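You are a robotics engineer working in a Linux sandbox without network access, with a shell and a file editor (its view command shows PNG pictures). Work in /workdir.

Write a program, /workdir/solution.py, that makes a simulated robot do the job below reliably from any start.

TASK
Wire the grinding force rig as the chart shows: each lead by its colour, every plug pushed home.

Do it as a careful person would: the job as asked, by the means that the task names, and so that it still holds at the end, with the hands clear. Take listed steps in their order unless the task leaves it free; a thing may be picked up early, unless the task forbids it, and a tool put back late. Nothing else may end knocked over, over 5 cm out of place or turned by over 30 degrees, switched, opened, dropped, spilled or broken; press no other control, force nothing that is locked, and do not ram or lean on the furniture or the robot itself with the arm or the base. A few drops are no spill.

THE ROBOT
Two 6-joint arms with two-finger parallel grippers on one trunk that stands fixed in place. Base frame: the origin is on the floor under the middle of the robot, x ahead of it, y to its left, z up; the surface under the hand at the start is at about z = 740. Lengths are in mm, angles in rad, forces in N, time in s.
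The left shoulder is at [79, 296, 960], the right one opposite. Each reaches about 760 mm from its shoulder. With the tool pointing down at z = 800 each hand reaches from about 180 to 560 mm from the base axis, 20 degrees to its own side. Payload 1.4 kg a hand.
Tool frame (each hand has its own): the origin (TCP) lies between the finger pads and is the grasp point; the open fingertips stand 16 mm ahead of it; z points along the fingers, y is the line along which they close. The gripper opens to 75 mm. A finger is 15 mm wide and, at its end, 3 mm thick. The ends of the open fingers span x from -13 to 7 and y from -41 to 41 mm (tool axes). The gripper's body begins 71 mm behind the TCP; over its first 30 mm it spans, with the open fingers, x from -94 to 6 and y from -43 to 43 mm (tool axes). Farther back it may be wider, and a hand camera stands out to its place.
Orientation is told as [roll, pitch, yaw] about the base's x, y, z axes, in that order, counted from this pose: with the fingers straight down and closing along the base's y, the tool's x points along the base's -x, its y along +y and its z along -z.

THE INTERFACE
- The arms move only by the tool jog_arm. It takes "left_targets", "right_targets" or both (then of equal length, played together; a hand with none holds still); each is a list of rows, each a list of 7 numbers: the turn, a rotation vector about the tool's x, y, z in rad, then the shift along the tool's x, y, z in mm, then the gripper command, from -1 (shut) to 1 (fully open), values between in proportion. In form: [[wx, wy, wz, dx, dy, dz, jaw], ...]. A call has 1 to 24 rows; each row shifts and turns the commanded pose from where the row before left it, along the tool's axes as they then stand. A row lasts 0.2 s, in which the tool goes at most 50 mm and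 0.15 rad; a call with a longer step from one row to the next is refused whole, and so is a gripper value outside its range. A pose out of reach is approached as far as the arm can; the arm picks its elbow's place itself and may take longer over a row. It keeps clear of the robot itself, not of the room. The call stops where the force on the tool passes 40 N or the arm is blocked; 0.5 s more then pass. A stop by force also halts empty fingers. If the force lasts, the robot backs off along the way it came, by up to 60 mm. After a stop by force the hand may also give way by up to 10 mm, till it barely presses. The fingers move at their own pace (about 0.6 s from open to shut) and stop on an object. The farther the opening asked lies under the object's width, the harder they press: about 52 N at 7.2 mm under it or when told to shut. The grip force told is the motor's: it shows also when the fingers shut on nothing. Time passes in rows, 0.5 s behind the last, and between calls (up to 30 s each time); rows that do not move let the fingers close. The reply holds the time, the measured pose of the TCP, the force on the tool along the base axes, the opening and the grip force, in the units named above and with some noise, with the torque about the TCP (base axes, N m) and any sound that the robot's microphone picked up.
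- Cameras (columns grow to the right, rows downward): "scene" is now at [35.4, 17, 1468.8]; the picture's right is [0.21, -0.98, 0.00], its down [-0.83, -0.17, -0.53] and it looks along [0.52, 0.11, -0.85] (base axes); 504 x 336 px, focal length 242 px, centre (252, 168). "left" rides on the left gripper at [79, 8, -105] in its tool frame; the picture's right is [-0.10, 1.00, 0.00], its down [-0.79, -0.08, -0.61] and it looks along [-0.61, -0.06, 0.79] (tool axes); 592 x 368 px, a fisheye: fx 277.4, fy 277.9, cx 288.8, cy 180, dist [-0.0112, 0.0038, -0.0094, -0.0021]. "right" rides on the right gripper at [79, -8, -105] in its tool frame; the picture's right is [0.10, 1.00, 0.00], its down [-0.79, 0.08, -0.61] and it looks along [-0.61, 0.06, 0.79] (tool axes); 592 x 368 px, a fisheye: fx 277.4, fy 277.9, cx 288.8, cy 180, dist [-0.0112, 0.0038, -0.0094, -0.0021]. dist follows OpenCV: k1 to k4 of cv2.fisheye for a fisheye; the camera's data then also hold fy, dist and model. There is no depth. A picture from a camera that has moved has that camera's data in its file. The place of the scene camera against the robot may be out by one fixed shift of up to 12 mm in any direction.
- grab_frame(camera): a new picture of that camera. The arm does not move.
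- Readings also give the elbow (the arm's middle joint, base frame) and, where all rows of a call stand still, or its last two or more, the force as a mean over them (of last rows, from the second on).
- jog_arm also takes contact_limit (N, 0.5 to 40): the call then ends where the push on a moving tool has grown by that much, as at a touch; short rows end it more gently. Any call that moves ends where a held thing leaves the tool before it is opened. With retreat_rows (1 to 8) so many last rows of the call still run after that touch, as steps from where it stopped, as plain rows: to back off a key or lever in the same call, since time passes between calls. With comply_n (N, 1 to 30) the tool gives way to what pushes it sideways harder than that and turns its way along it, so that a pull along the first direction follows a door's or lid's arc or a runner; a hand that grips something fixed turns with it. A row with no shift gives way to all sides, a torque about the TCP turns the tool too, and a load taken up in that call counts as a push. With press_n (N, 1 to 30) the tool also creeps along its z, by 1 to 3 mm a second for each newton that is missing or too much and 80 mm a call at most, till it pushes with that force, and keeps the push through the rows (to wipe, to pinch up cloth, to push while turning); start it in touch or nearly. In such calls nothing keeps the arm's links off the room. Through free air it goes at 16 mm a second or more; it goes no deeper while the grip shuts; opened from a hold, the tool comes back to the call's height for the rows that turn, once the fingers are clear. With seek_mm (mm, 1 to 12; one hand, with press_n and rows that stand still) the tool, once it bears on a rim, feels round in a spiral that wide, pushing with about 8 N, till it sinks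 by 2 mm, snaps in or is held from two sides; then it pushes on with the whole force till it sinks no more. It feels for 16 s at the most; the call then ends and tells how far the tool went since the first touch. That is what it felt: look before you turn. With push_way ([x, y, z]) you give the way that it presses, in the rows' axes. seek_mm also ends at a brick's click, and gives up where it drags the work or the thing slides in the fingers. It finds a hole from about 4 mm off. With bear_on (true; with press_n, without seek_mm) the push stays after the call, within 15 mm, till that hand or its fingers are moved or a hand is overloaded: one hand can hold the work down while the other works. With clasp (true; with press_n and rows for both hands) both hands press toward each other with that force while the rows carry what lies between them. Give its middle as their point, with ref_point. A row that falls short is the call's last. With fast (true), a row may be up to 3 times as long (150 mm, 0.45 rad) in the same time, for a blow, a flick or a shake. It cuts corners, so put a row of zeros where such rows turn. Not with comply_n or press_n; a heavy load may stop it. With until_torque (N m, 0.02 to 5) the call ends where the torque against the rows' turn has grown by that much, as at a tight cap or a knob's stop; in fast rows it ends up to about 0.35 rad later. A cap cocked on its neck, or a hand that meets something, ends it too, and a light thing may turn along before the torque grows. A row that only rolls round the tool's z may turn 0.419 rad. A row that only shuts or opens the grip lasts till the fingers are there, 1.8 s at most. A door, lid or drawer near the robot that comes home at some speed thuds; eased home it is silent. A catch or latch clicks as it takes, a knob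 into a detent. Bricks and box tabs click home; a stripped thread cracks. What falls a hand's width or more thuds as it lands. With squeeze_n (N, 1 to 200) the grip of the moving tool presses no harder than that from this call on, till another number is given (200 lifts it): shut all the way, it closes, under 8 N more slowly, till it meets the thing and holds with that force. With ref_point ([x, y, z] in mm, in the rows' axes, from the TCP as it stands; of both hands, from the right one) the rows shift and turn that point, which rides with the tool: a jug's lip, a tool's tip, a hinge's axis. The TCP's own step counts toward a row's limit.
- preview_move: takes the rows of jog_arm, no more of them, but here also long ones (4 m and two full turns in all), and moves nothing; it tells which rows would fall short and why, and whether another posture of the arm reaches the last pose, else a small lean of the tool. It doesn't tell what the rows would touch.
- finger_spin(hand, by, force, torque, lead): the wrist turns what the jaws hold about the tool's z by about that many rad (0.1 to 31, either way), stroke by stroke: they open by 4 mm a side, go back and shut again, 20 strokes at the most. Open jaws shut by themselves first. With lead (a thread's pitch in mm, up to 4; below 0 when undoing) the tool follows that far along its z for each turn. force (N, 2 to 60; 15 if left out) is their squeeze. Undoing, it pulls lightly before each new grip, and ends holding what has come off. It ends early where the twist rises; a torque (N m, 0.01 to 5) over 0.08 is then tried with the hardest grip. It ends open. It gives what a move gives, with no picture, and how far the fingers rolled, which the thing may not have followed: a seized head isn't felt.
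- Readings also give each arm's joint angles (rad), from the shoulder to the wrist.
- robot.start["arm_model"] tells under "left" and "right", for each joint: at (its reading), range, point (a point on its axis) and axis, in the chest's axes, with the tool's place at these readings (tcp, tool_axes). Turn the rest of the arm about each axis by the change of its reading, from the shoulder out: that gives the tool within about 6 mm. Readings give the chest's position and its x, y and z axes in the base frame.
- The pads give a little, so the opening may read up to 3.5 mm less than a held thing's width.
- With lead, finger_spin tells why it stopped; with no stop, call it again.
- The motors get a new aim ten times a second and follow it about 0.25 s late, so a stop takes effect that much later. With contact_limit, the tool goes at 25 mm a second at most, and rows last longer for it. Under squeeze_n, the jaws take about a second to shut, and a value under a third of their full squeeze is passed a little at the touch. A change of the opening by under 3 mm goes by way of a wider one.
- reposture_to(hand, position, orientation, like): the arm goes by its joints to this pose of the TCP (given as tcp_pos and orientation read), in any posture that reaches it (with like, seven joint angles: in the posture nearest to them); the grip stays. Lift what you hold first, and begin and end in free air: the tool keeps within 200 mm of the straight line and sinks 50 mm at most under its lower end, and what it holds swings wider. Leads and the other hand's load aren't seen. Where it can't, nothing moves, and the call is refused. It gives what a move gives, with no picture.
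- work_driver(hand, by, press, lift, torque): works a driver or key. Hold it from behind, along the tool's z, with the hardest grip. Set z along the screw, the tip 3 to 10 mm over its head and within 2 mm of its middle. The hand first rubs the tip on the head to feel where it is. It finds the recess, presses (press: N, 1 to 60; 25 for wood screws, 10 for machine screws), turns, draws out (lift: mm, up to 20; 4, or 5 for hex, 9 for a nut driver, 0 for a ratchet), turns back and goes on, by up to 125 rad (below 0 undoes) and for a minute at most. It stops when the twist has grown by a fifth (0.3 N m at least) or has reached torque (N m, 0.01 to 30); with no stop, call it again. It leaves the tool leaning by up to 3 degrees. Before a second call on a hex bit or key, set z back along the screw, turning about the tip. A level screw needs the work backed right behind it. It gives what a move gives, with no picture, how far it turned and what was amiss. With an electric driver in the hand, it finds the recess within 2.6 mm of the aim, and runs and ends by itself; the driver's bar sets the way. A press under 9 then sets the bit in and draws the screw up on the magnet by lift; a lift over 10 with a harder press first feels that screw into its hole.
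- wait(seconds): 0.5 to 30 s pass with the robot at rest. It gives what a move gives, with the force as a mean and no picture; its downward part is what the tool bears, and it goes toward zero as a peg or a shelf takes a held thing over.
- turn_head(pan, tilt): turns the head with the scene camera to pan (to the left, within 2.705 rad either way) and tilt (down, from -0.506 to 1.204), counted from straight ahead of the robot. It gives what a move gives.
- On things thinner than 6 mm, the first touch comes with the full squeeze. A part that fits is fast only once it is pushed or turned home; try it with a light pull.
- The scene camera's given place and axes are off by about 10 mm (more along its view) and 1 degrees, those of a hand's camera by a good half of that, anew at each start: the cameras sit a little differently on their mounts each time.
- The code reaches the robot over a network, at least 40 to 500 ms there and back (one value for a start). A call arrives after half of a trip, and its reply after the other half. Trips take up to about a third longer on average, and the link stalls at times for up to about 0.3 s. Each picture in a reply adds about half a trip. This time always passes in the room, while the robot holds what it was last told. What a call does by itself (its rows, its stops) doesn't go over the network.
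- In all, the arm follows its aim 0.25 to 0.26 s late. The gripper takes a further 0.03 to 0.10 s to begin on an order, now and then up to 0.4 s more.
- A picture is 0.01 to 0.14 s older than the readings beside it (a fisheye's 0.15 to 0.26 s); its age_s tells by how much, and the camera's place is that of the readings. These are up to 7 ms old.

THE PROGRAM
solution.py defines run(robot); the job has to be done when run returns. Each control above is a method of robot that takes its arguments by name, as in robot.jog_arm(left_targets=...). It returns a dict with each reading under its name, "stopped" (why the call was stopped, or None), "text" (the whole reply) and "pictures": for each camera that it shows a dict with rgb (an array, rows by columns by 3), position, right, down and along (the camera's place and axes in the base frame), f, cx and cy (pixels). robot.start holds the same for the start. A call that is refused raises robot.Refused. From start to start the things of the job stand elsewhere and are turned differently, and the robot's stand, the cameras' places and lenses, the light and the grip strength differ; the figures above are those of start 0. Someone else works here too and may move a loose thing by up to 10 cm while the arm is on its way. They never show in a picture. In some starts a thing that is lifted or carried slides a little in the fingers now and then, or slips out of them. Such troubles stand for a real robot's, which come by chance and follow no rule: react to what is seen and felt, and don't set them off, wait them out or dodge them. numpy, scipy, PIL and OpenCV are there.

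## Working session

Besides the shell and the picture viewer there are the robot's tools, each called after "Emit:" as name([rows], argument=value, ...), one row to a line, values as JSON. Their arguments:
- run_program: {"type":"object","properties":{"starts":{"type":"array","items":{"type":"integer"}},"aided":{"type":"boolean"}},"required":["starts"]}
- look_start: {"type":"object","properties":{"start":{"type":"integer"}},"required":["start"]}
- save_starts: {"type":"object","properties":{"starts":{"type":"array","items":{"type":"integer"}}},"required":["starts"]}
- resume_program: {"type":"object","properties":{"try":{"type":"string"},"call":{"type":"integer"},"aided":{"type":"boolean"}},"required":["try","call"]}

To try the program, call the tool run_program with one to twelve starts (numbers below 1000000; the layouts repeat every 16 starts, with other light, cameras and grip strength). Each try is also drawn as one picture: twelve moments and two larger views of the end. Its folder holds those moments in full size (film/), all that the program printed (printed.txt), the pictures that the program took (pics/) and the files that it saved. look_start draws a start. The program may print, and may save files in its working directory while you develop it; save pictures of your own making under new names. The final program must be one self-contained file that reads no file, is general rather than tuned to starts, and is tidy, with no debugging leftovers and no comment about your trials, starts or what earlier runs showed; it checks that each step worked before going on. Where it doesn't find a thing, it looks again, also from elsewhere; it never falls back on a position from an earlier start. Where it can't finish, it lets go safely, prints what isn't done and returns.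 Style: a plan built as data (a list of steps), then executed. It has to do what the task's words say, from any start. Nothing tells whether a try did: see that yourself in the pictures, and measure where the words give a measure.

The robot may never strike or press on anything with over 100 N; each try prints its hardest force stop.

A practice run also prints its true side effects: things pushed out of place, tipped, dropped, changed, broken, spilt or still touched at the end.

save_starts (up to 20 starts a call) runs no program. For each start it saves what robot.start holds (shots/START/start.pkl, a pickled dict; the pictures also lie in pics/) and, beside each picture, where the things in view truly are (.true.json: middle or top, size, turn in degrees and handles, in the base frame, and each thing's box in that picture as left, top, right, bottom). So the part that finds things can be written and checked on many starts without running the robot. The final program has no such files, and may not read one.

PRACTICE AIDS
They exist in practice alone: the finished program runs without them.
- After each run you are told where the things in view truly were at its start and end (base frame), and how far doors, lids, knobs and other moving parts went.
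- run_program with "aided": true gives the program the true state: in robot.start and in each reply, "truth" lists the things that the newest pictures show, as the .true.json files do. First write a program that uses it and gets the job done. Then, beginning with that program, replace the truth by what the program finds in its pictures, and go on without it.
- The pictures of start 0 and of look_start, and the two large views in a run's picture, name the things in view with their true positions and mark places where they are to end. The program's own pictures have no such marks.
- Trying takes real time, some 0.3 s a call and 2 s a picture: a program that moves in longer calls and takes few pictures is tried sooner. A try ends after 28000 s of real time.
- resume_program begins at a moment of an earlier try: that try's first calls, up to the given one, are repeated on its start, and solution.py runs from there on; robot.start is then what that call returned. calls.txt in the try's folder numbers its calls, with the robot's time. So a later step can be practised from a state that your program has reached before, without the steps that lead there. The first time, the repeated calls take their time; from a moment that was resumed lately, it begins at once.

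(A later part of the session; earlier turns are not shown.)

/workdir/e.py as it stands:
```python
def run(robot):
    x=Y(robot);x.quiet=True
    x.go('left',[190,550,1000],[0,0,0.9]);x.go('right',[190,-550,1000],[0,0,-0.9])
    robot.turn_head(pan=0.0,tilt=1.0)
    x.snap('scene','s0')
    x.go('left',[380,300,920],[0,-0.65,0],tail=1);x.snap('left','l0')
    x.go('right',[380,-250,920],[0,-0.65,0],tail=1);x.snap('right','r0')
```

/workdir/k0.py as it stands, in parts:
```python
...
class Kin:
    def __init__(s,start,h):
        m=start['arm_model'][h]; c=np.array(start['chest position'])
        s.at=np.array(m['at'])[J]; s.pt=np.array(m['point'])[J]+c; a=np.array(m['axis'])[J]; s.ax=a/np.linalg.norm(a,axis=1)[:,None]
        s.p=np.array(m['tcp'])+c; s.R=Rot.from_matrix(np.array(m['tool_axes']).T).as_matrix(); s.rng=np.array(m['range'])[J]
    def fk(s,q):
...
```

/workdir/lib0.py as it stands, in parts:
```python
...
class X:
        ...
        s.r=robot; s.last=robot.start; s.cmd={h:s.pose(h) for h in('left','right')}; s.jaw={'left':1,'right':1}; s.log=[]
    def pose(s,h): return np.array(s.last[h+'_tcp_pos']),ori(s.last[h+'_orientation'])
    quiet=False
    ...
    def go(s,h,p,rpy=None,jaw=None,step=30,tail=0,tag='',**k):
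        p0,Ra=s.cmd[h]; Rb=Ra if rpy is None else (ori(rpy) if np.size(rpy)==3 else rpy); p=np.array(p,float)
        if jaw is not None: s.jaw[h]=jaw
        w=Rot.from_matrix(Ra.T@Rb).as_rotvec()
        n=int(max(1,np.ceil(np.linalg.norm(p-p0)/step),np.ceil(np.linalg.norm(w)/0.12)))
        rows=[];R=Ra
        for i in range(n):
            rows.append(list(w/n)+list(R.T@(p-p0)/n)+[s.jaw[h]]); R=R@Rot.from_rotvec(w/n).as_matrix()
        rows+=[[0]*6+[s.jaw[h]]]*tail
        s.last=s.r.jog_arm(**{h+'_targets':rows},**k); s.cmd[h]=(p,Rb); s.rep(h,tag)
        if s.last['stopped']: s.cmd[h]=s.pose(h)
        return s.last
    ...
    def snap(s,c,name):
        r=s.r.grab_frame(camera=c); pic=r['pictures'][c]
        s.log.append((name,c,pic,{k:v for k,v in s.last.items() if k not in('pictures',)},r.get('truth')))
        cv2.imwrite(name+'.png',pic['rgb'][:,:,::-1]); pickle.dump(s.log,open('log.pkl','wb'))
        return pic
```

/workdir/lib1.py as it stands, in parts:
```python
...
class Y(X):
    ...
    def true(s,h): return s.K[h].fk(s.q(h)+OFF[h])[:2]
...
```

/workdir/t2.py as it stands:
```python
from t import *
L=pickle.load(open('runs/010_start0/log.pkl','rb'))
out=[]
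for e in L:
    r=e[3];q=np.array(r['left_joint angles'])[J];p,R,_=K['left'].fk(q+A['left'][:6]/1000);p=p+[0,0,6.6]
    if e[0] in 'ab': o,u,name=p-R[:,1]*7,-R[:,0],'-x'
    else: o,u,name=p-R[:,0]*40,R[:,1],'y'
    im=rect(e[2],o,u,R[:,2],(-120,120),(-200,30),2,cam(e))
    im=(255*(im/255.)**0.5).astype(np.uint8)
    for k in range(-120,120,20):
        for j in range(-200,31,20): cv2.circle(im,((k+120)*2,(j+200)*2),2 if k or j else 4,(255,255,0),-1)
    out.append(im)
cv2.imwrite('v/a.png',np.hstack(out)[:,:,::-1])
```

View /workdir/v/b.png

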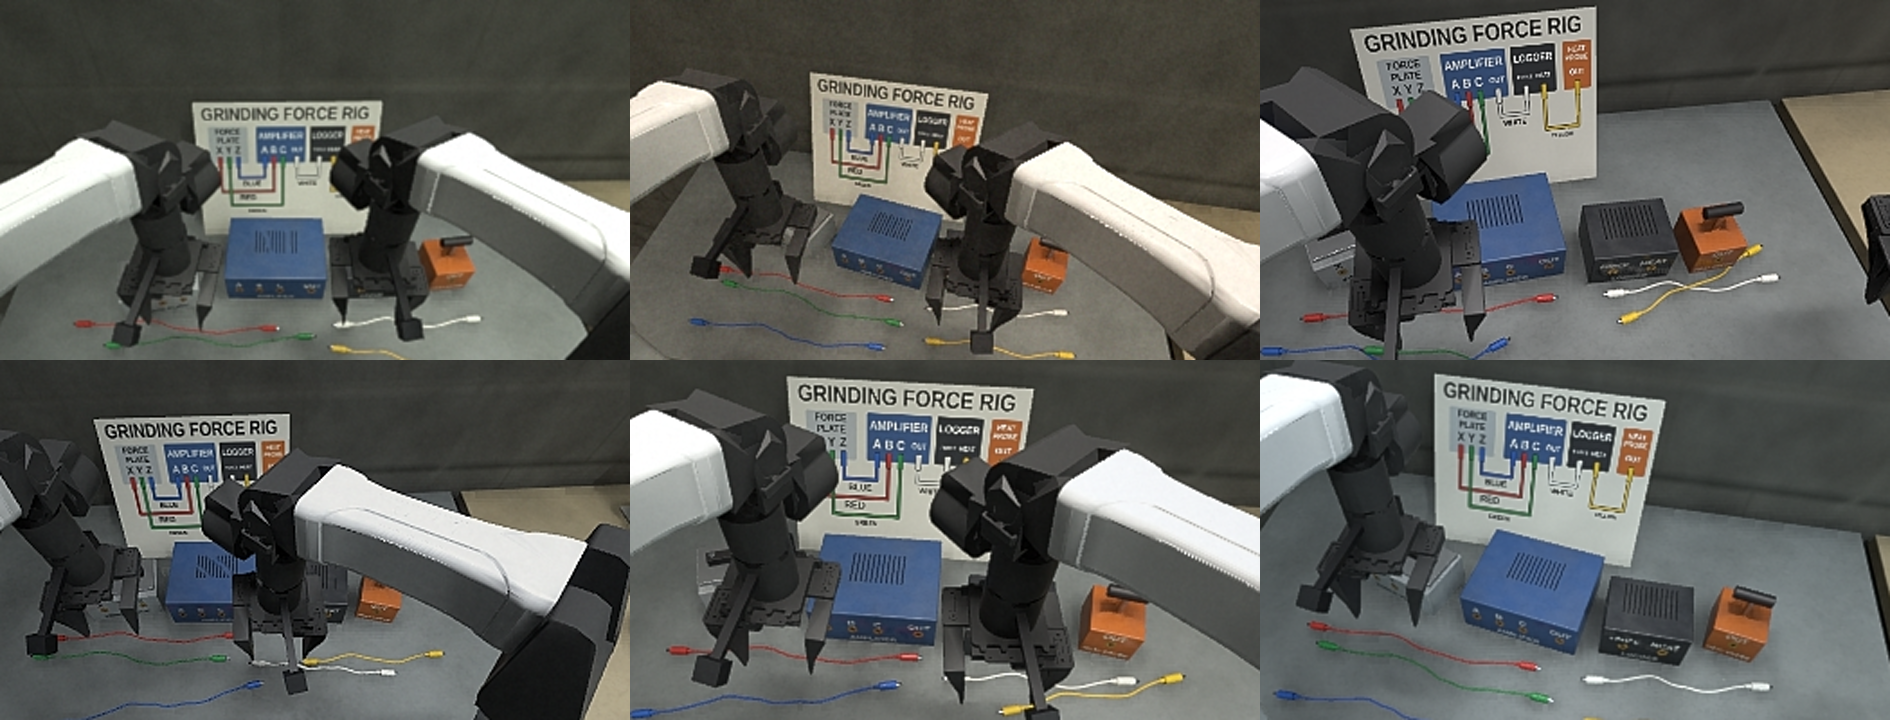

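View /workdir/v/c.png

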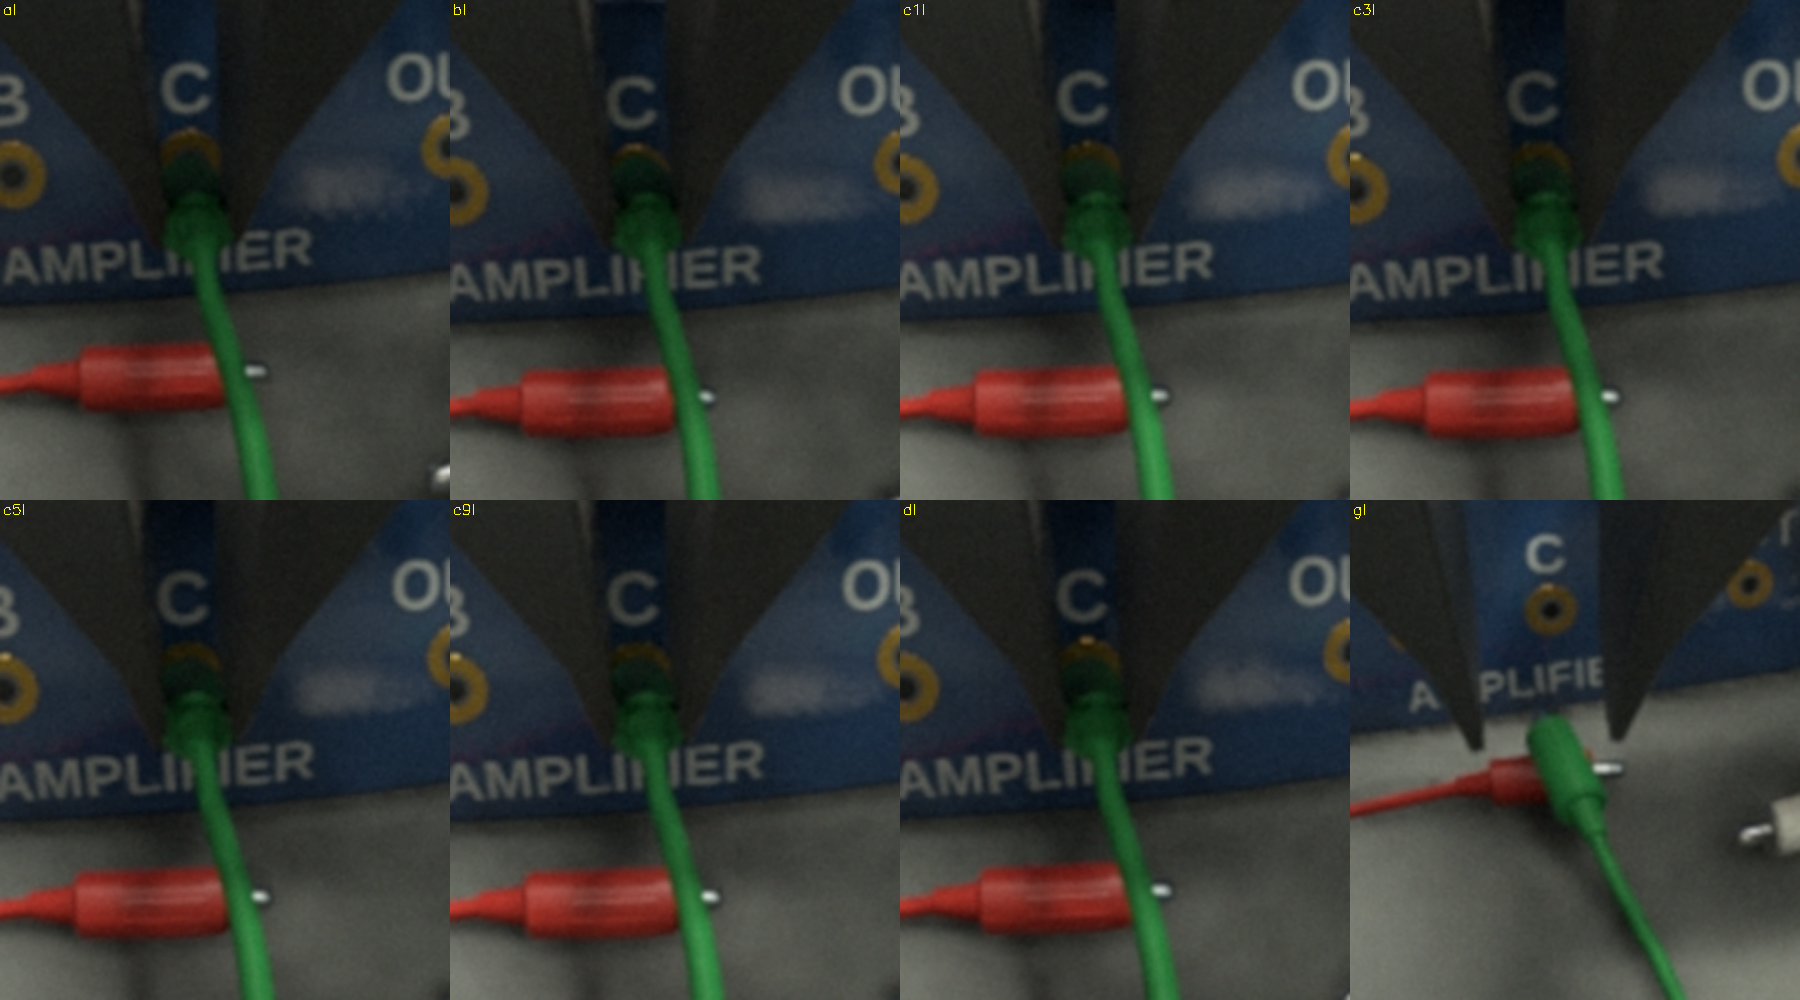

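View /workdir/v/a.png

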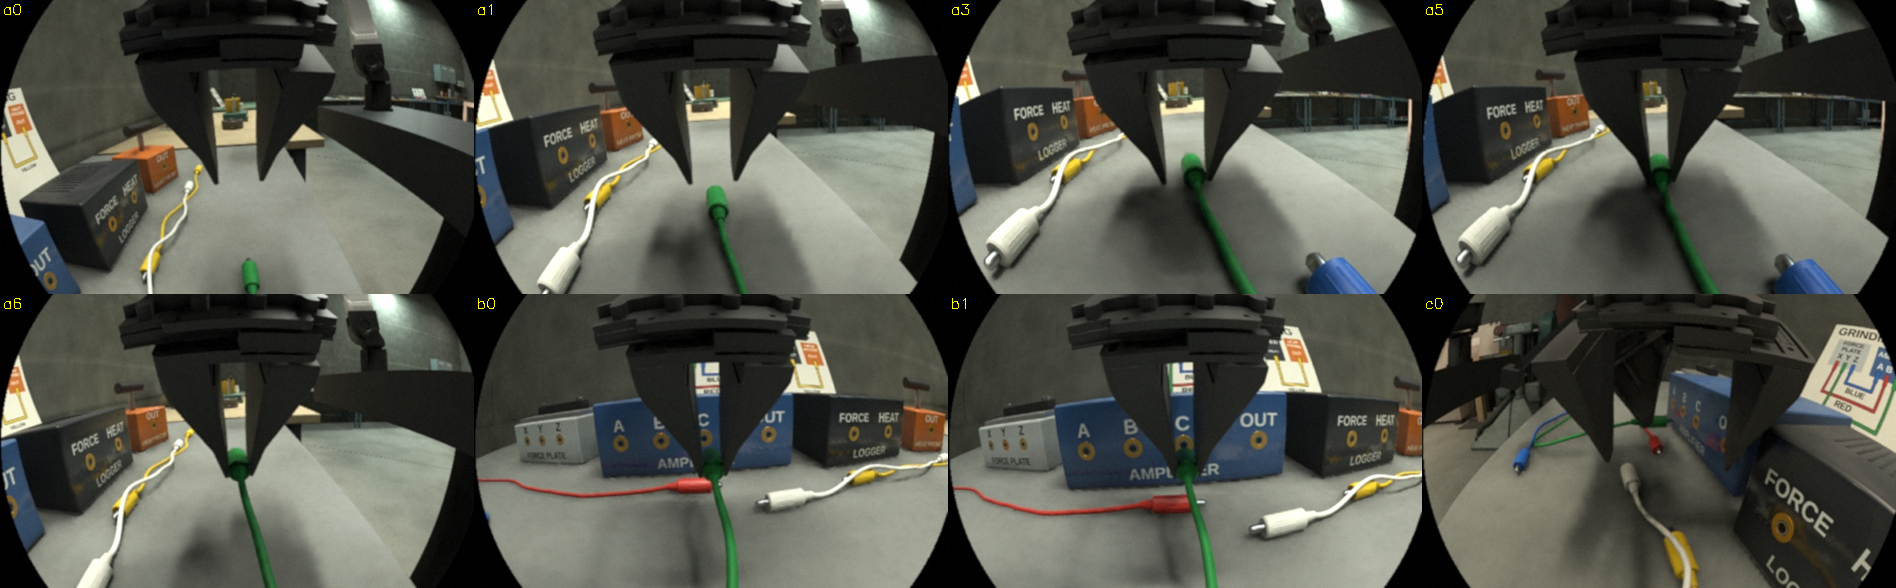

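```bash
cd /workdir; sed -n '/^def run/,$p' runs/015_start0/solution.py; cut -c1-170 runs/015_start0/printed.txt | head -50; sed -n '/^def run/,$p' runs/014_start0/solution.py;  cut -c1-170 runs/014_start0/printed.txt | head -40
```

```text
def run(robot):
    x=Y(robot);x.quiet=True
    P=0.65;tip=np.array([-5,0,16.])
    x.go('left',[300,400,1000],[0,0,0],jaw=-0.7)
    for h,c,yaw,dep,uu in(('right',[554,-262],-104,90,0),('right',[558,-77],-84,120,35),('left',[609,384],-95,110,45)):
        o,u,n=face(c,yaw,dep);S=o+u*uu+[0,0,33.4];R=rot(np.radians(yaw+90),P)
        x.tgo(h,S-n*60-R@tip+[0,0,40],R,jaw=-0.9);x.tgo(h,S-n*30-R@tip,R)
        x.tgo(h,S+n*25-R@tip,R,contact_limit=2.5,step=4);qt=x.q(h);p0=x.tips(h,tip);print(c,'touch',(p0-S)@n)
        for F in(2,4,6,7.5,9,10.5,12):
            x.push(h,qt,n*F,tip,2,1);d=(x.tips(h,tip)-p0)@n;print(F,round(d,1),x.last[h+'_force'],x.last['stopped'])
            if d>14 or x.last['stopped']:break
        if x.last['stopped']:x.cmd[h]=x.pose(h)
        x.push(h,qt,n*0,tip,4,0);x.tgo(h,S-n*80-R@tip+[0,0,60],R);x.snap(h,'a')
[554, -262] touch -8.308717960051565
2 1.6 [0.7, 1.4, 0.3] None
4 2.0 [-5.8, 1.3, -0.3] None
6 2.5 [-4.0, 1.6, 0.1] None
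7.5 3.0 [-5.6, 1.5, -0.2] None
9 3.3 [-7.7, 2.1, -0.1] None
10.5 3.7 [-8.5, 2.2, -0.2] None
12 4.1 [-10.2, 2.4, -0.6] None
[558, -77] touch -3.017454339878398
2 1.0 [-4.1, -0.9, 2.4] None
4 1.5 [-5.2, -1.7, 1.0] None
6 2.1 [-6.8, -1.3, 2.5] None
7.5 2.5 [-9.5, -1.1, 0.4] None
9 3.5 [-8.5, -1.5, 0.6] None
10.5 3.9 [-10.1, -0.7, -0.8] None
12 8.2 [-10.2, -1.2, -0.2] None
[609, 384] touch -3.032084302878571
2 0.8 [-3.9, 0.0, 0.1] None
4 1.5 [-3.9, 0.5, 0.2] None
6 2.0 [-6.1, 1.2, 0.2] None
7.5 2.4 [-6.1, 1.1, 0.3] None
9 2.8 [-7.3, 1.0, 0.2] None
10.5 3.0 [-10.6, 1.2, 1.1] None
12 3.5 [-11.3, 1.6, 0.7] None
def run(robot):
    x=Y(robot,pickle.load(open('/workdir/shots/0/start.pkl','rb')));h='left';x.jaw[h]=-1;x.quiet=True
    P=0.65;corner=np.array([5.5,0,16])
    o,u,n=face([593,143],-86,180);S=o+u*(10+1.6)+[0,0,33.4-2]
    R=rot(np.radians(4),P);tip=corner+R.T@(n*35.7+[0,0,7])
    def tr(tag):
        d=x.tips(h,tip)-S
        print('  >>',tag,np.array([d@n,d@u,d[2]]),x.last[h+'_force'],[(t['centre'],t['yaw'],t['tilt']) for t in x.last.get('truth',[]) if t['name']=='amplifier' or t['name']=='green plug' and t['centre'][1]<300])
    def both(nm):
        x.snap('right',nm+'r');x.snap(h,nm+'l');tr(nm)
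    x.by('right',[0,-110,0],tail=1)
    x.tgo(h,S-n*4-R@tip,R)
    x.dither(h,S-n*4-R@tip,R);tr('a')
    qt=x.aim(h,S+n*5-R@tip,R)
    x.push(h,qt,n*0,tip,3,1);tr('b')
    qt=x.aim(h,S+n*10-R@tip,R)
    def st(F,yaw,pit,nm,tail=1):
        Rw=rot(np.radians(4+yaw),P+np.radians(pit))
        x.push(h,x.aim(h,S+n*10-Rw@tip,Rw),n*F,tip,2,tail);x.snap('right',nm);tr(f'{F} {yaw} {pit}')
        Rt=x.true(h)[1];print('       ',np.degrees(Rot.from_matrix(Rt@R.T).as_rotvec()),x.last['left_wrist_torque'])
    st(3,0,0,'a');st(6,0,0,'b');st(6,0,0,'c',15);st(6,4,0,'d');st(6,8,0,'e');st(6,12,0,'f');st(6,4,0,'g');st(6,4,4,'h');st(6,4,-4,'i');st(9,6,0,'j');st(9,6,0,'k',15);st(11,6,0,'l',5)
    x.push(h,qt,n*0,tip,4,1);tr('')
    x.by(h,[0,0,0],jaw=-0.35,tail=2)
    x.by(h,[-45,40,60],tail=2);x.by('right',[20,130,0],tail=1);both('z')
  >> a [-3.46  0.29 -0.54] [-1.4, 1.2, -0.1] [([476.0, 125.0, 781.0], 95.0, 90)]
  >> b [ 1.29 -0.74 -0.8 ] [-1.6, 1.0, 0.1] [([480.0, 125.0, 780.0], 92.0, 89)]
  >> 3 0 0 [ 5.16 -1.16 -0.37] [-6.4, 0.4, 1.2] [([482.0, 126.0, 780.0], 91.0, 89)]
        [0.27 0.59 0.06] [-0.01, 0.01, 0.0]
  >> 6 0 0 [ 6.11 -1.61  0.1 ] [-7.9, 0.6, -1.6] [([483.0, 126.0, 780.0], 91.0, 89), ([593.0, 143.0, 782.0], -86.0, 0)]
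        [0.32 0.59 0.21] [0.02, 0.15, 0.01]
  >> 6 0 0 [ 6.31 -1.56  0.1 ] [-7.4, 0.1, 0.0] [([483.0, 126.0, 780.0], 91.0, 89), ([593.0, 143.0, 782.0], -86.0, 0)]
        [0.27 0.59 0.17] [0.03, 0.14, 0.04]
  >> 6 4 0 [ 7.15 -1.44  0.12] [-9.1, 1.9, 0.3] [([484.0, 124.0, 780.0], 94.0, 89), ([593.0, 143.0, 782.0], -86.0, 0)]
        [-0.16  0.45  3.49] [-0.02, 0.06, 0.01]
  >> 6 8 0 [ 7.08 -1.78  0.17] [-7.2, 0.8, -1.2] [([484.0, 123.0, 780.0], 98.0, 89), ([593.0, 143.0, 782.0], -86.0, 0)]
        [-0.13  0.56  7.41] [-0.05, 0.16, -0.03]
  >> 6 12 0 [ 7.18 -1.87 -0.08] [-9.1, 2.7, 1.5] [([485.0, 121.0, 780.0], 102.0, 89), ([593.0, 143.0, 782.0], -86.0, 0)]
        [ 0.09  0.63 11.53] [-0.06, -0.01, -0.02]
  >> 6 4 0 [ 7.92 -1.72 -0.07] [-6.9, -2.0, 2.4] [([484.0, 124.0, 780.0], 94.0, 89), ([593.0, 143.0, 782.0], -86.0, 0)]
        [1.2  0.74 4.15] [0.06, 0.0, 0.02]
  >> 6 4 4 [ 7.72 -1.71  0.31] [-7.4, -1.2, 3.1] [([485.0, 124.0, 779.0], 104.0, 93), ([593.0, 143.0, 782.0], -86.0, 0)]
        [ 1.13 -3.11  4.39] [0.0, 0.02, 0.01]
  >> 6 4 -4 [ 8.3  -1.83 -0.39] [-7.2, 0.3, -2.5] [([485.0, 124.0, 782.0], 86.0, 86), ([593.0, 143.0, 782.0], -86.0, 0)]
        [-0.13  3.8   3.89] [0.0, 0.1, -0.01]
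      ['heard: snap']
  >> 9 6 0 [11.57 -2.2   0.77] [-7.1, -0.8, 0.1] [([488.0, 124.0, 780.0], 97.0, 89), ([593.0, 143.0, 782.0], -86.0, 0)]
        [0.45 0.14 5.89] [0.01, 0.18, -0.02]
  >> 9 6 0 [11.67 -2.2   0.67] [-6.2, -0.9, -0.1] [([488.0, 124.0, 780.0], 97.0, 89), ([593.0, 143.0, 782.0], -86.0, 0)]
        [0.4  0.13 5.91] [0.03, 0.18, -0.03]
  >> 11 6 0 [12.72 -2.38  0.96] [-9.1, -0.8, -0.4] [([488.0, 124.0, 780.0], 98.0, 89), ([593.0, 143.0, 782.0], -86.0, 0)]
        [ 0.33 -0.15  6.13] [0.0, 0.26, -0.02]
  >>  [10.   -0.48 -0.76] [0.5, -0.6, 0.2] [([488.0, 126.0, 780.0], 93.0, 90), ([593.0, 143.0, 782.0], -86.0, 0)]
  >> z [-26.97 -39.83  62.14] [1.6, -1.5, -0.6] [([488.0, 126.0, 780.0], 91.0, 89), ([593.0, 143.0, 782.0], -86.0, 0)]
```

```bash
cd /workdir; ls -la runs/016_start1/pics; cat runs/016_start1/calls.txt | cut -c1-200; cat runs/016_start1/pics/*left.json | tail -c 400; df -h /workdir | tail -1; python3 - <<'E'
import json,glob
for s in range(16):
    seen={}
    for f in glob.glob(f'shots/{s}/pics/*.true.json'):
        for t in json.load(open(f))['things']:
            if t['name'] in('heat probe','logger','amplifier','force plate') : seen[t['name']]=t
    if s in(0,1,5): print(s,[ {k:v for k,v in t.items() if k!='box'} for t in seen.values()])
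E
```

```text
total 1752
drwxr-xr-x 2 agent agent   4096 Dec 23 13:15 .
drwxr-xr-x 4 agent agent   4096 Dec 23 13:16 ..
-rw-r--r-- 1 agent agent    271 Jan  1  1970 000_left.json
-rw-r--r-- 1 agent agent 297662 Jan  1  1970 000_left.png
-rw-r--r-- 1 agent agent    275 Jan  1  1970 000_right.json
-rw-r--r-- 1 agent agent 291142 Jan  1  1970 000_right.png
-rw-r--r-- 1 agent agent    192 Jan  1  1970 000_scene.json
-rw-r--r-- 1 agent agent 289662 Jan  1  1970 000_scene.png
-rw-r--r-- 1 agent agent    190 Jan  1  1970 005_scene.json
-rw-r--r-- 1 agent agent 280788 Jan  1  1970 005_scene.png
-rw-r--r-- 1 agent agent    274 Jan  1  1970 007_left.json
-rw-r--r-- 1 agent agent 302944 Jan  1  1970 007_left.png
-rw-r--r-- 1 agent agent    275 Jan  1  1970 010_right.json
-rw-r--r-- 1 agent agent 288597 Jan  1  1970 010_right.png
1 2.6 s jog_arm
2 4.7 s jog_arm
3 6.0 s turn_head
4 6.0 s grab_frame
5 9.0 s jog_arm
6 9.0 s grab_frame
7 12.4 s jog_arm
8 12.5 s grab_frame
 277.4, "cx": 288.8, "cy": 180.0, "fy": 277.9, "dist": [-0.0112, 0.0038, -0.0094, -0.0021], "model": "fisheye", "age_s": 0.21}{"position": [252.1, 306.3, 957.5], "right": [0.0714, 0.9963, 0.0472], "down": [0.2466, -0.0635, 0.9671], "along": [0.9665, -0.0574, -0.2502], "f": 277.4, "cx": 288.8, "cy": 180.0, "fy": 277.9, "dist": [-0.0112, 0.0038, -0.0094, -0.0021], "model": "fisheye", "age_s": 0.214}/dev/vda        252G  1.8G   80G   3% /
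0 [{'name': 'amplifier', 'centre': [593.0, 143.0, 782.0], 'size': [220.0, 180.0, 85.0], 'yaw': -86.0, 'tilt': 0, 'foot_top_z': [740.0, 825.0]}]
1 [{'name': 'force plate', 'centre': [579.0, 374.0, 789.0], 'size': [170.0, 110.0, 99.0], 'yaw': -110.0, 'tilt': 0, 'foot_top_z': [740.0, 839.0]}]
5 [{'name': 'force plate', 'centre': [599.0, 230.0, 789.0], 'size': [170.0, 110.0, 99.0], 'yaw': -82.0, 'tilt': 0, 'foot_top_z': [740.0, 839.0]}]
```

```bash
mkdir -p /workdir/src /workdir/old; cd /workdir; mv b0.py d0.py t.py t2.py lib0.py lib1.py e.py k0.py c0.py old/
cat > src/p0_head.py <<'E'
"""Wire the grinding force rig as its chart shows.

Lengths are in mm, angles in rad, forces in N, all in the robot's base frame.
"""
from collections import namedtuple

import cv2
import numpy as np
from scipy.optimize import minimize
from scipy.spatial.transform import Rotation

UP = np.array([0.0, 0.0, 1.0])
TABLE = 740.0

# The rig from left to right: box size, and each socket's place to the right of the front's middle.
Box = namedtuple("Box", "width depth height sockets")
RIG = {
    "force plate": Box(170, 110, 99, {"X": -45, "Y": 0, "Z": 45}),
    "amplifier": Box(220, 180, 85, {"A": -80, "B": -35, "C": 10, "OUT": 80}),
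    "logger": Box(150, 120, 85, {"FORCE": -35, "HEAT": 35}),
    "heat probe": Box(90, 90, 70, {"OUT": 0}),
}
SOCKET_Z = TABLE + 40


class Trouble(Exception):
    """A step did not work."""


# ---------------------------------------------------------------- geometry

def unit(v):
    return v / (np.linalg.norm(v, axis=-1, keepdims=True) + 1e-12)


def wrap(angle):
    return (angle + np.pi) % (2 * np.pi) - np.pi


def heading(yaw):
    return np.array([np.cos(yaw), np.sin(yaw), 0.0])


def rightward(yaw):
    return heading(yaw - np.pi / 2)


def turn(rotvec):
    return Rotation.from_rotvec(rotvec).as_matrix()


def turn_between(a, b):
    """Rotation vector, in the base frame, that takes orientation a to b."""
    return Rotation.from_matrix(b @ a.T).as_rotvec()


FINGERS_DOWN = np.diag([-1.0, 1.0, -1.0])


def attitude(yaw, pitch=0.0, roll=0.0):
    """Tool axes: fingers swung forward by pitch, rolled about the heading, facing yaw."""
    return Rotation.from_euler("yxz", [-pitch, roll, yaw]).as_matrix() @ FINGERS_DOWN

E
cat > src/p1_arm.py <<'E'

# ---------------------------------------------------------------- arms

JOINTS = [0, 1, 3, 4, 5, 6]
STIFFNESS = np.array([80.0, 80.0, 80.0, 10.0, 10.0, 10.0])  # N m / rad
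DEAD_BAND = np.array([4, 11, 10, 7, 4, 7]) / 1000           # rad lost to friction
# What the readings leave out: joint offsets, sag per N m, camera shift and turn, shoulder shift.
OFFSET, SAG, MOUNT_SHIFT, MOUNT_TURN, BASE_SHIFT = (slice(0, 6), slice(6, 12), slice(12, 15),
                                                    slice(15, 18), slice(18, 21))
ERROR_SPREAD = np.repeat([0.05, 0.01, 5.0, 0.012, 1.0], [6, 6, 3, 3, 3])


class Chain:
    """Kinematics of one arm; forward() also takes stacks of joint vectors."""

    def __init__(self, start, side):
        model, chest = start["arm_model"][side], np.array(start["chest position"])
        self.home = np.array(model["at"])[JOINTS]
        self.limits = np.array(model["range"])[JOINTS]
        self.points = np.array(model["point"])[JOINTS] + chest
        self.axes = unit(np.array(model["axis"])[JOINTS])
        self.cross = np.array([np.cross(np.eye(3), axis) for axis in self.axes])
        self.tcp = np.array(model["tcp"]) + chest
        self.tool = Rotation.from_matrix(np.array(model["tool_axes"]).T).as_matrix()

    def forward(self, q):
        """TCP, tool axes, and each joint's axis and point."""
        angle = (q - self.home)[..., None, None]
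        turns = np.eye(3) + np.sin(angle) * self.cross + (1 - np.cos(angle)) * (self.cross @ self.cross)
        rot = np.broadcast_to(np.eye(3), turns.shape[:-3] + (3, 3))
        shift, axes, points = 0.0, [], []
        for j in range(6):
            axes.append(rot @ self.axes[j])
            points.append(rot @ self.points[j] + shift)
            rot = rot @ turns[..., j, :, :]
            shift = points[-1] - rot @ self.points[j]
        return rot @ self.tcp + shift, rot @ self.tool, np.stack(axes, -2), np.stack(points, -2)

    def weight_torque(self, q):
        """Rough torque (N m) of the links' weight on each joint."""
        tcp, rot, axes, points = self.forward(q)
        masses = [(1, 1.0, points[..., 2, :]), (2, 1.0, points[..., 3, :]),
                  (5, 1.0, tcp + rot @ np.array([-40.0, 0.0, -120.0]))]
        torque = 0.0
        for last_joint, kg, centre in masses:
            moment = np.cross(centre[..., None, :] - points, -0.00981 * kg * UP)
            torque = torque + (moment * axes).sum(-1) * (np.arange(6) <= last_joint)
        return torque

    def inverse(self, p, rot, q):
        """Joints near q for this pose, and how far (mm) they miss it."""
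        weight = np.repeat([1.0, 200.0], 3)
        for _ in range(40):
            at, now, axes, points = self.forward(q)
            error = np.r_[p - at, turn_between(now, rot)] * weight
            if np.linalg.norm(error) < 0.005:
                break
            jac = np.hstack([np.cross(axes, at - points), axes]).T * weight[:, None]
            step = np.linalg.solve(jac.T @ jac + 10 * np.eye(6), jac.T @ error)
            q = np.clip(q + step * min(1.0, 0.4 / (abs(step).max() + 1e-9)), *self.limits.T)
        return q, np.linalg.norm(error)


class Arm:
    """One arm, moved in true coordinates by way of its calibrated errors."""

    def __init__(self, robot, side):
        self.robot, self.side = robot, side
        self.chain = Chain(robot.start, side)
        self.errors = np.zeros(len(ERROR_SPREAD))
        self.opening = 75.0
        self.take_reply(robot.start)
        self.command = self.reading
        picture = robot.start["pictures"][side]
        p, rot = self.reading
        self.mount = rot.T @ (picture["position"] - p), rot.T @ camera_axes(picture)

    def take_reply(self, reply):
        self.reply = reply
        rot = Rotation.from_euler("xyz", reply[self.side + "_orientation"]).as_matrix() @ FINGERS_DOWN
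        self.reading = np.array(reply[self.side + "_tcp_pos"]), rot
        self.q = self.chain.inverse(*self.reading, np.array(reply[self.side + "_joint angles"])[JOINTS])[0]
        self.width = reply[self.side + "_width"]

    def tool_pose(self, q, errors=None):
        errors = self.errors if errors is None else errors
        p, rot = self.chain.forward(q + errors[OFFSET] + errors[SAG] * self.chain.weight_torque(q))[:2]
        return p + errors[BASE_SHIFT], rot

    def camera_mount(self, errors=None):
        errors = self.errors if errors is None else errors
        return self.mount[0] + errors[MOUNT_SHIFT], self.mount[1] @ turn(errors[MOUNT_TURN])

    def camera_pose(self, q, errors=None):
        p, rot = self.tool_pose(q, errors)
        place, axes = self.camera_mount(errors)
        return p + rot @ place, rot @ axes

    @property
    def pose(self):
        return self.tool_pose(self.q)

    def solve(self, p, rot):
        """Joint readings at which the tool truly has this pose, or None if out of reach."""
        bent, miss = self.chain.inverse(p - self.errors[BASE_SHIFT], rot, self.chain.home)
        q = bent - self.errors[OFFSET]
        for _ in range(2):
            q = bent - self.errors[OFFSET] - self.errors[SAG] * self.chain.weight_torque(q)
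        low, high = self.chain.limits.T
        return q if miss < 0.5 and (q > low + 0.04).all() and (q < high - 0.04).all() else None

    def aim(self, p, rot):
        q = self.solve(p, rot)
        if q is None:
            raise Trouble(f"the {self.side} arm does not reach {np.round(p)}")
        return q

    def lead_for(self, q, force, point):
        """How far the soft joints' aim has to lead for a force at a point of the tool."""
        p, rot, axes, points = self.chain.forward(q)
        return np.cross(axes, p + rot @ point - points) @ force / 1000 / STIFFNESS

    def play(self, poses, **options):
        """Send poses of the motors' own frame as rows; return why the call stopped, if it did."""
        rows, (p0, rot0) = [], self.command
        jaw = float(np.clip(self.opening / 37.5 - 1, -1, 1))
        for p, rot in poses:
            rows.append([*map(float, rot0.T @ turn_between(rot0, rot)), *map(float, rot0.T @ (p - p0)), jaw])
            p0, rot0 = p, rot
        for first in range(0, len(rows), 24):
            self.take_reply(self.robot.jog_arm(**{self.side + "_targets": rows[first:first + 24]}, **options))
            if self.reply["stopped"]:
                self.command = self.reading
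                return self.reply["stopped"]
        self.command = p0, rot0
        return None

    def follow(self, targets, step=35.0, rest=0, **options):
        """Move straight from one joint target's pose to the next."""
        poses = [self.command]
        for q in targets:
            (p0, rot0), (p, rot) = poses[-1], self.chain.forward(q)[:2]
            spin = turn_between(rot0, rot)
            rows = int(max(np.linalg.norm(p - p0) / step, np.linalg.norm(spin) / 0.14)) + 1
            poses += [(p0 + (p - p0) * k / rows, turn(spin * k / rows) @ rot0) for k in range(1, rows + 1)]
        return self.play(poses[1:] + poses[-1:] * rest, **options)

    def go(self, *poses, rest=1, step=35.0):
        stopped = self.follow([self.aim(*pose) for pose in poses], step, rest)
        if stopped:
            raise Trouble(f"the {self.side} arm was stopped: {stopped}")

    def set_opening(self, opening):
        self.opening = opening
        self.play([self.command] * 2)

    def look(self):
        picture = self.robot.grab_frame(camera=self.side)["pictures"][self.side]
        rot = camera_axes(picture) @ self.mount[1].T
        q = self.chain.inverse(picture["position"] - rot @ self.mount[0], rot, self.q)[0]
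        return View(picture, self, q)

E
cat > src/p2_view.py <<'E'

# ---------------------------------------------------------------- cameras

def camera_axes(picture):
    return Rotation.from_matrix(np.array([picture[k] for k in ("right", "down", "along")]).T).as_matrix()


class View:
    """A picture with its lens and, for a hand camera, the joints that it was taken at."""

    def __init__(self, picture, arm=None, q=None):
        self.rgb = np.asarray(picture["rgb"], np.float32)
        self.focal = np.array([picture["f"], picture.get("fy", picture["f"])])
        self.centre = np.array([picture["cx"], picture["cy"]])
        self.dist = picture.get("dist")
        self.arm, self.q = arm, q
        self.place, self.axes = np.array(picture["position"], float), camera_axes(picture)
        self.update()

    def update(self):
        if self.arm:
            self.place, self.axes = self.arm.camera_pose(self.q)

    def stretch(self, angle):
        return 1 + sum(k * angle ** (2 * n + 2) for n, k in enumerate(self.dist))

    def lens(self, points):
        """Pixels of points given in the camera's own axes."""
        if self.dist is None:
            return points[..., :2] / points[..., 2:] * self.focal + self.centre
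        side = np.linalg.norm(points[..., :2], axis=-1, keepdims=True) + 1e-9
        angle = np.minimum(np.arctan2(side, points[..., 2:]), 1.4)
        return points[..., :2] / side * angle * self.stretch(angle) * self.focal + self.centre

    def pixels(self, points):
        return self.lens((points - self.place) @ self.axes)

    def rays(self, pixels):
        """Unit directions of pixels in the base frame."""
        xy = (pixels - self.centre) / self.focal
        if self.dist is None:
            return unit(np.concatenate([xy, np.ones_like(xy[..., :1])], -1)) @ self.axes.T
        angle = bent = np.linalg.norm(xy, axis=-1, keepdims=True)
        for _ in range(8):
            angle = bent / self.stretch(angle)
        return np.concatenate([unit(xy) * np.sin(angle), np.cos(angle)], -1) @ self.axes.T

    def on_plane(self, pixels, point, normal):
        rays = self.rays(pixels)
        return self.place + rays * ((point - self.place) @ normal / (rays @ normal))[..., None]

    def shows(self, points, margin=4):
        pixels = self.pixels(points)
        inside = ((pixels > margin) & (pixels < np.array(self.rgb.shape[1::-1]) - 1 - margin)).all(-1)
        return inside & (unit(points - self.place) @ self.axes[:, 2] > 0.55)

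    def sample(self, points, image=None):
        """The picture's (or a same-sized image's) values at a two-dimensional array of points."""
        pixels = self.pixels(points).astype(np.float32)
        return cv2.remap(self.rgb if image is None else image, pixels[..., 0], pixels[..., 1], cv2.INTER_LINEAR)


def plane_grid(origin, across, down, columns, rows):
    return origin + columns[None, :, None] * across + rows[:, None, None] * down

E
cat > src/e_collect.py <<'E'
import pickle
def run(robot):
    arms={s:Arm(robot,s) for s in('left','right')}
    truth={}; log=[]
    g=robot.grab_frame
    class R:
        def __getattr__(s,k): return getattr(robot,k)
        def grab_frame(s,camera):
            r=g(camera=camera); log.append([camera,r.get('truth'),None]); return r
    rr=R()
    for a in arms.values(): a.robot=rr
    park={'left':(np.array([190,550,1000.]),attitude(.9)),'right':(np.array([190,-550,1000.]),attitude(-.9))}
    for s,a in arms.items(): a.go(park[s])
    robot.turn_head(pan=0.0,tilt=1.0); rr.grab_frame(camera='scene'); log[-1][2]='scene'
    T=log[-1][1]
    def snap(a,tag): a.look(); log[-1][2]=tag
    for s,ys,devs,cols in(('left',(380,130),('force plate','amplifier'),('red','blue')),('right',(-330,-80),('amplifier','logger','heat probe'),('white','yellow'))):
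        a=arms[s]
        for y in ys:
            a.go((np.array([360,y,930.]),attitude(0,.55))); snap(a,'wide')
        cp=a.mount[0]
        for d in devs:
            t=[t for t in T if t['name']==d]
            if not t: continue
            t=t[0]; yaw=np.radians(t['yaw']+90); F=np.r_[t['centre'][:2],780]-heading(yaw)*RIG[d].depth/2
            for az,el,pit,roll,dist in((-.65,.5,.6,.25,250),(0,.33,.75,0,260),(.65,.55,.45,-.25,250)):
                R=attitude(yaw*.5+az*1.25,pit,roll)
                c=F-heading(yaw*.5+az)*dist*np.cos(el)+UP*dist*np.sin(el)
                if a.solve(c-R@cp,R) is None: print('no',s,d,az); continue
                a.go((c-R@cp,R)); snap(a,'close')
        for c in cols:
            for t in sorted([t for t in T if t['name']==c+' plug'],key=lambda t:t['centre'][1]):
                P=np.array(t['centre'])
                try:
                    a.go((np.array([min(P[0]+20,430),P[1],915.]),attitude(0))); snap(a,'top')
                except Trouble as e: print(e)
        a.go(park[s])
    pickle.dump((log,{k:v for k,v in robot.start.items() if k!='pictures'}),open('log.pkl','wb'))
E
cat src/p0_head.py src/p1_arm.py src/p2_view.py src/e_collect.py > solution.py
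python3 - <<'E'
import pickle,time,sys
sys.path.insert(0,'/workdir')
from solution import *
class Rb: start=pickle.load(open('/workdir/shots/1/start.pkl','rb'))
a=Arm(Rb,'left');print(a.q,a.mount,a.chain.weight_torque(a.q))
t=time.time()
for yaw in np.radians([-150,-120,-90,0,90,120,150]):
    print(round(np.degrees(yaw)),[None if (q:=a.solve(np.array([x,y,756.]),attitude(yaw,.65))) is None else 1 for x,y in((230,550),(430,550),(560,500),(230,100),(430,100),(430,-100),(520,-150))])
print(time.time()-t, attitude(0,.65)[:,2])
E
```

```text
[0.02818576 0.10482184 1.66268517 1.36723964 1.5759883  0.02623128] (array([  79.48568028,    7.5612903 , -104.32244974]), array([[-9.63449703e-02, -7.86844734e-01, -6.09584294e-01],
       [ 9.95347958e-01, -7.63471070e-02, -5.87670166e-02],
       [-2.99479776e-04, -6.12410388e-01,  7.90539959e-01]])) [ 0.00000000e+00  5.72614610e+00  4.91306795e+00 -3.09011240e-02
 -4.98027142e-04  1.90790038e-04]
-150 [None, None, None, None, None, None, None]
-120 [None, None, None, 1, 1, 1, None]
-90 [None, None, None, 1, 1, 1, None]
0 [1, 1, 1, 1, 1, 1, None]
90 [1, 1, 1, None, None, None, None]
120 [1, 1, None, None, None, None, None]
150 [1, None, None, None, None, None, None]
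0.225921630859375 [ 0.60518641  0.         -0.7960838 ]
```

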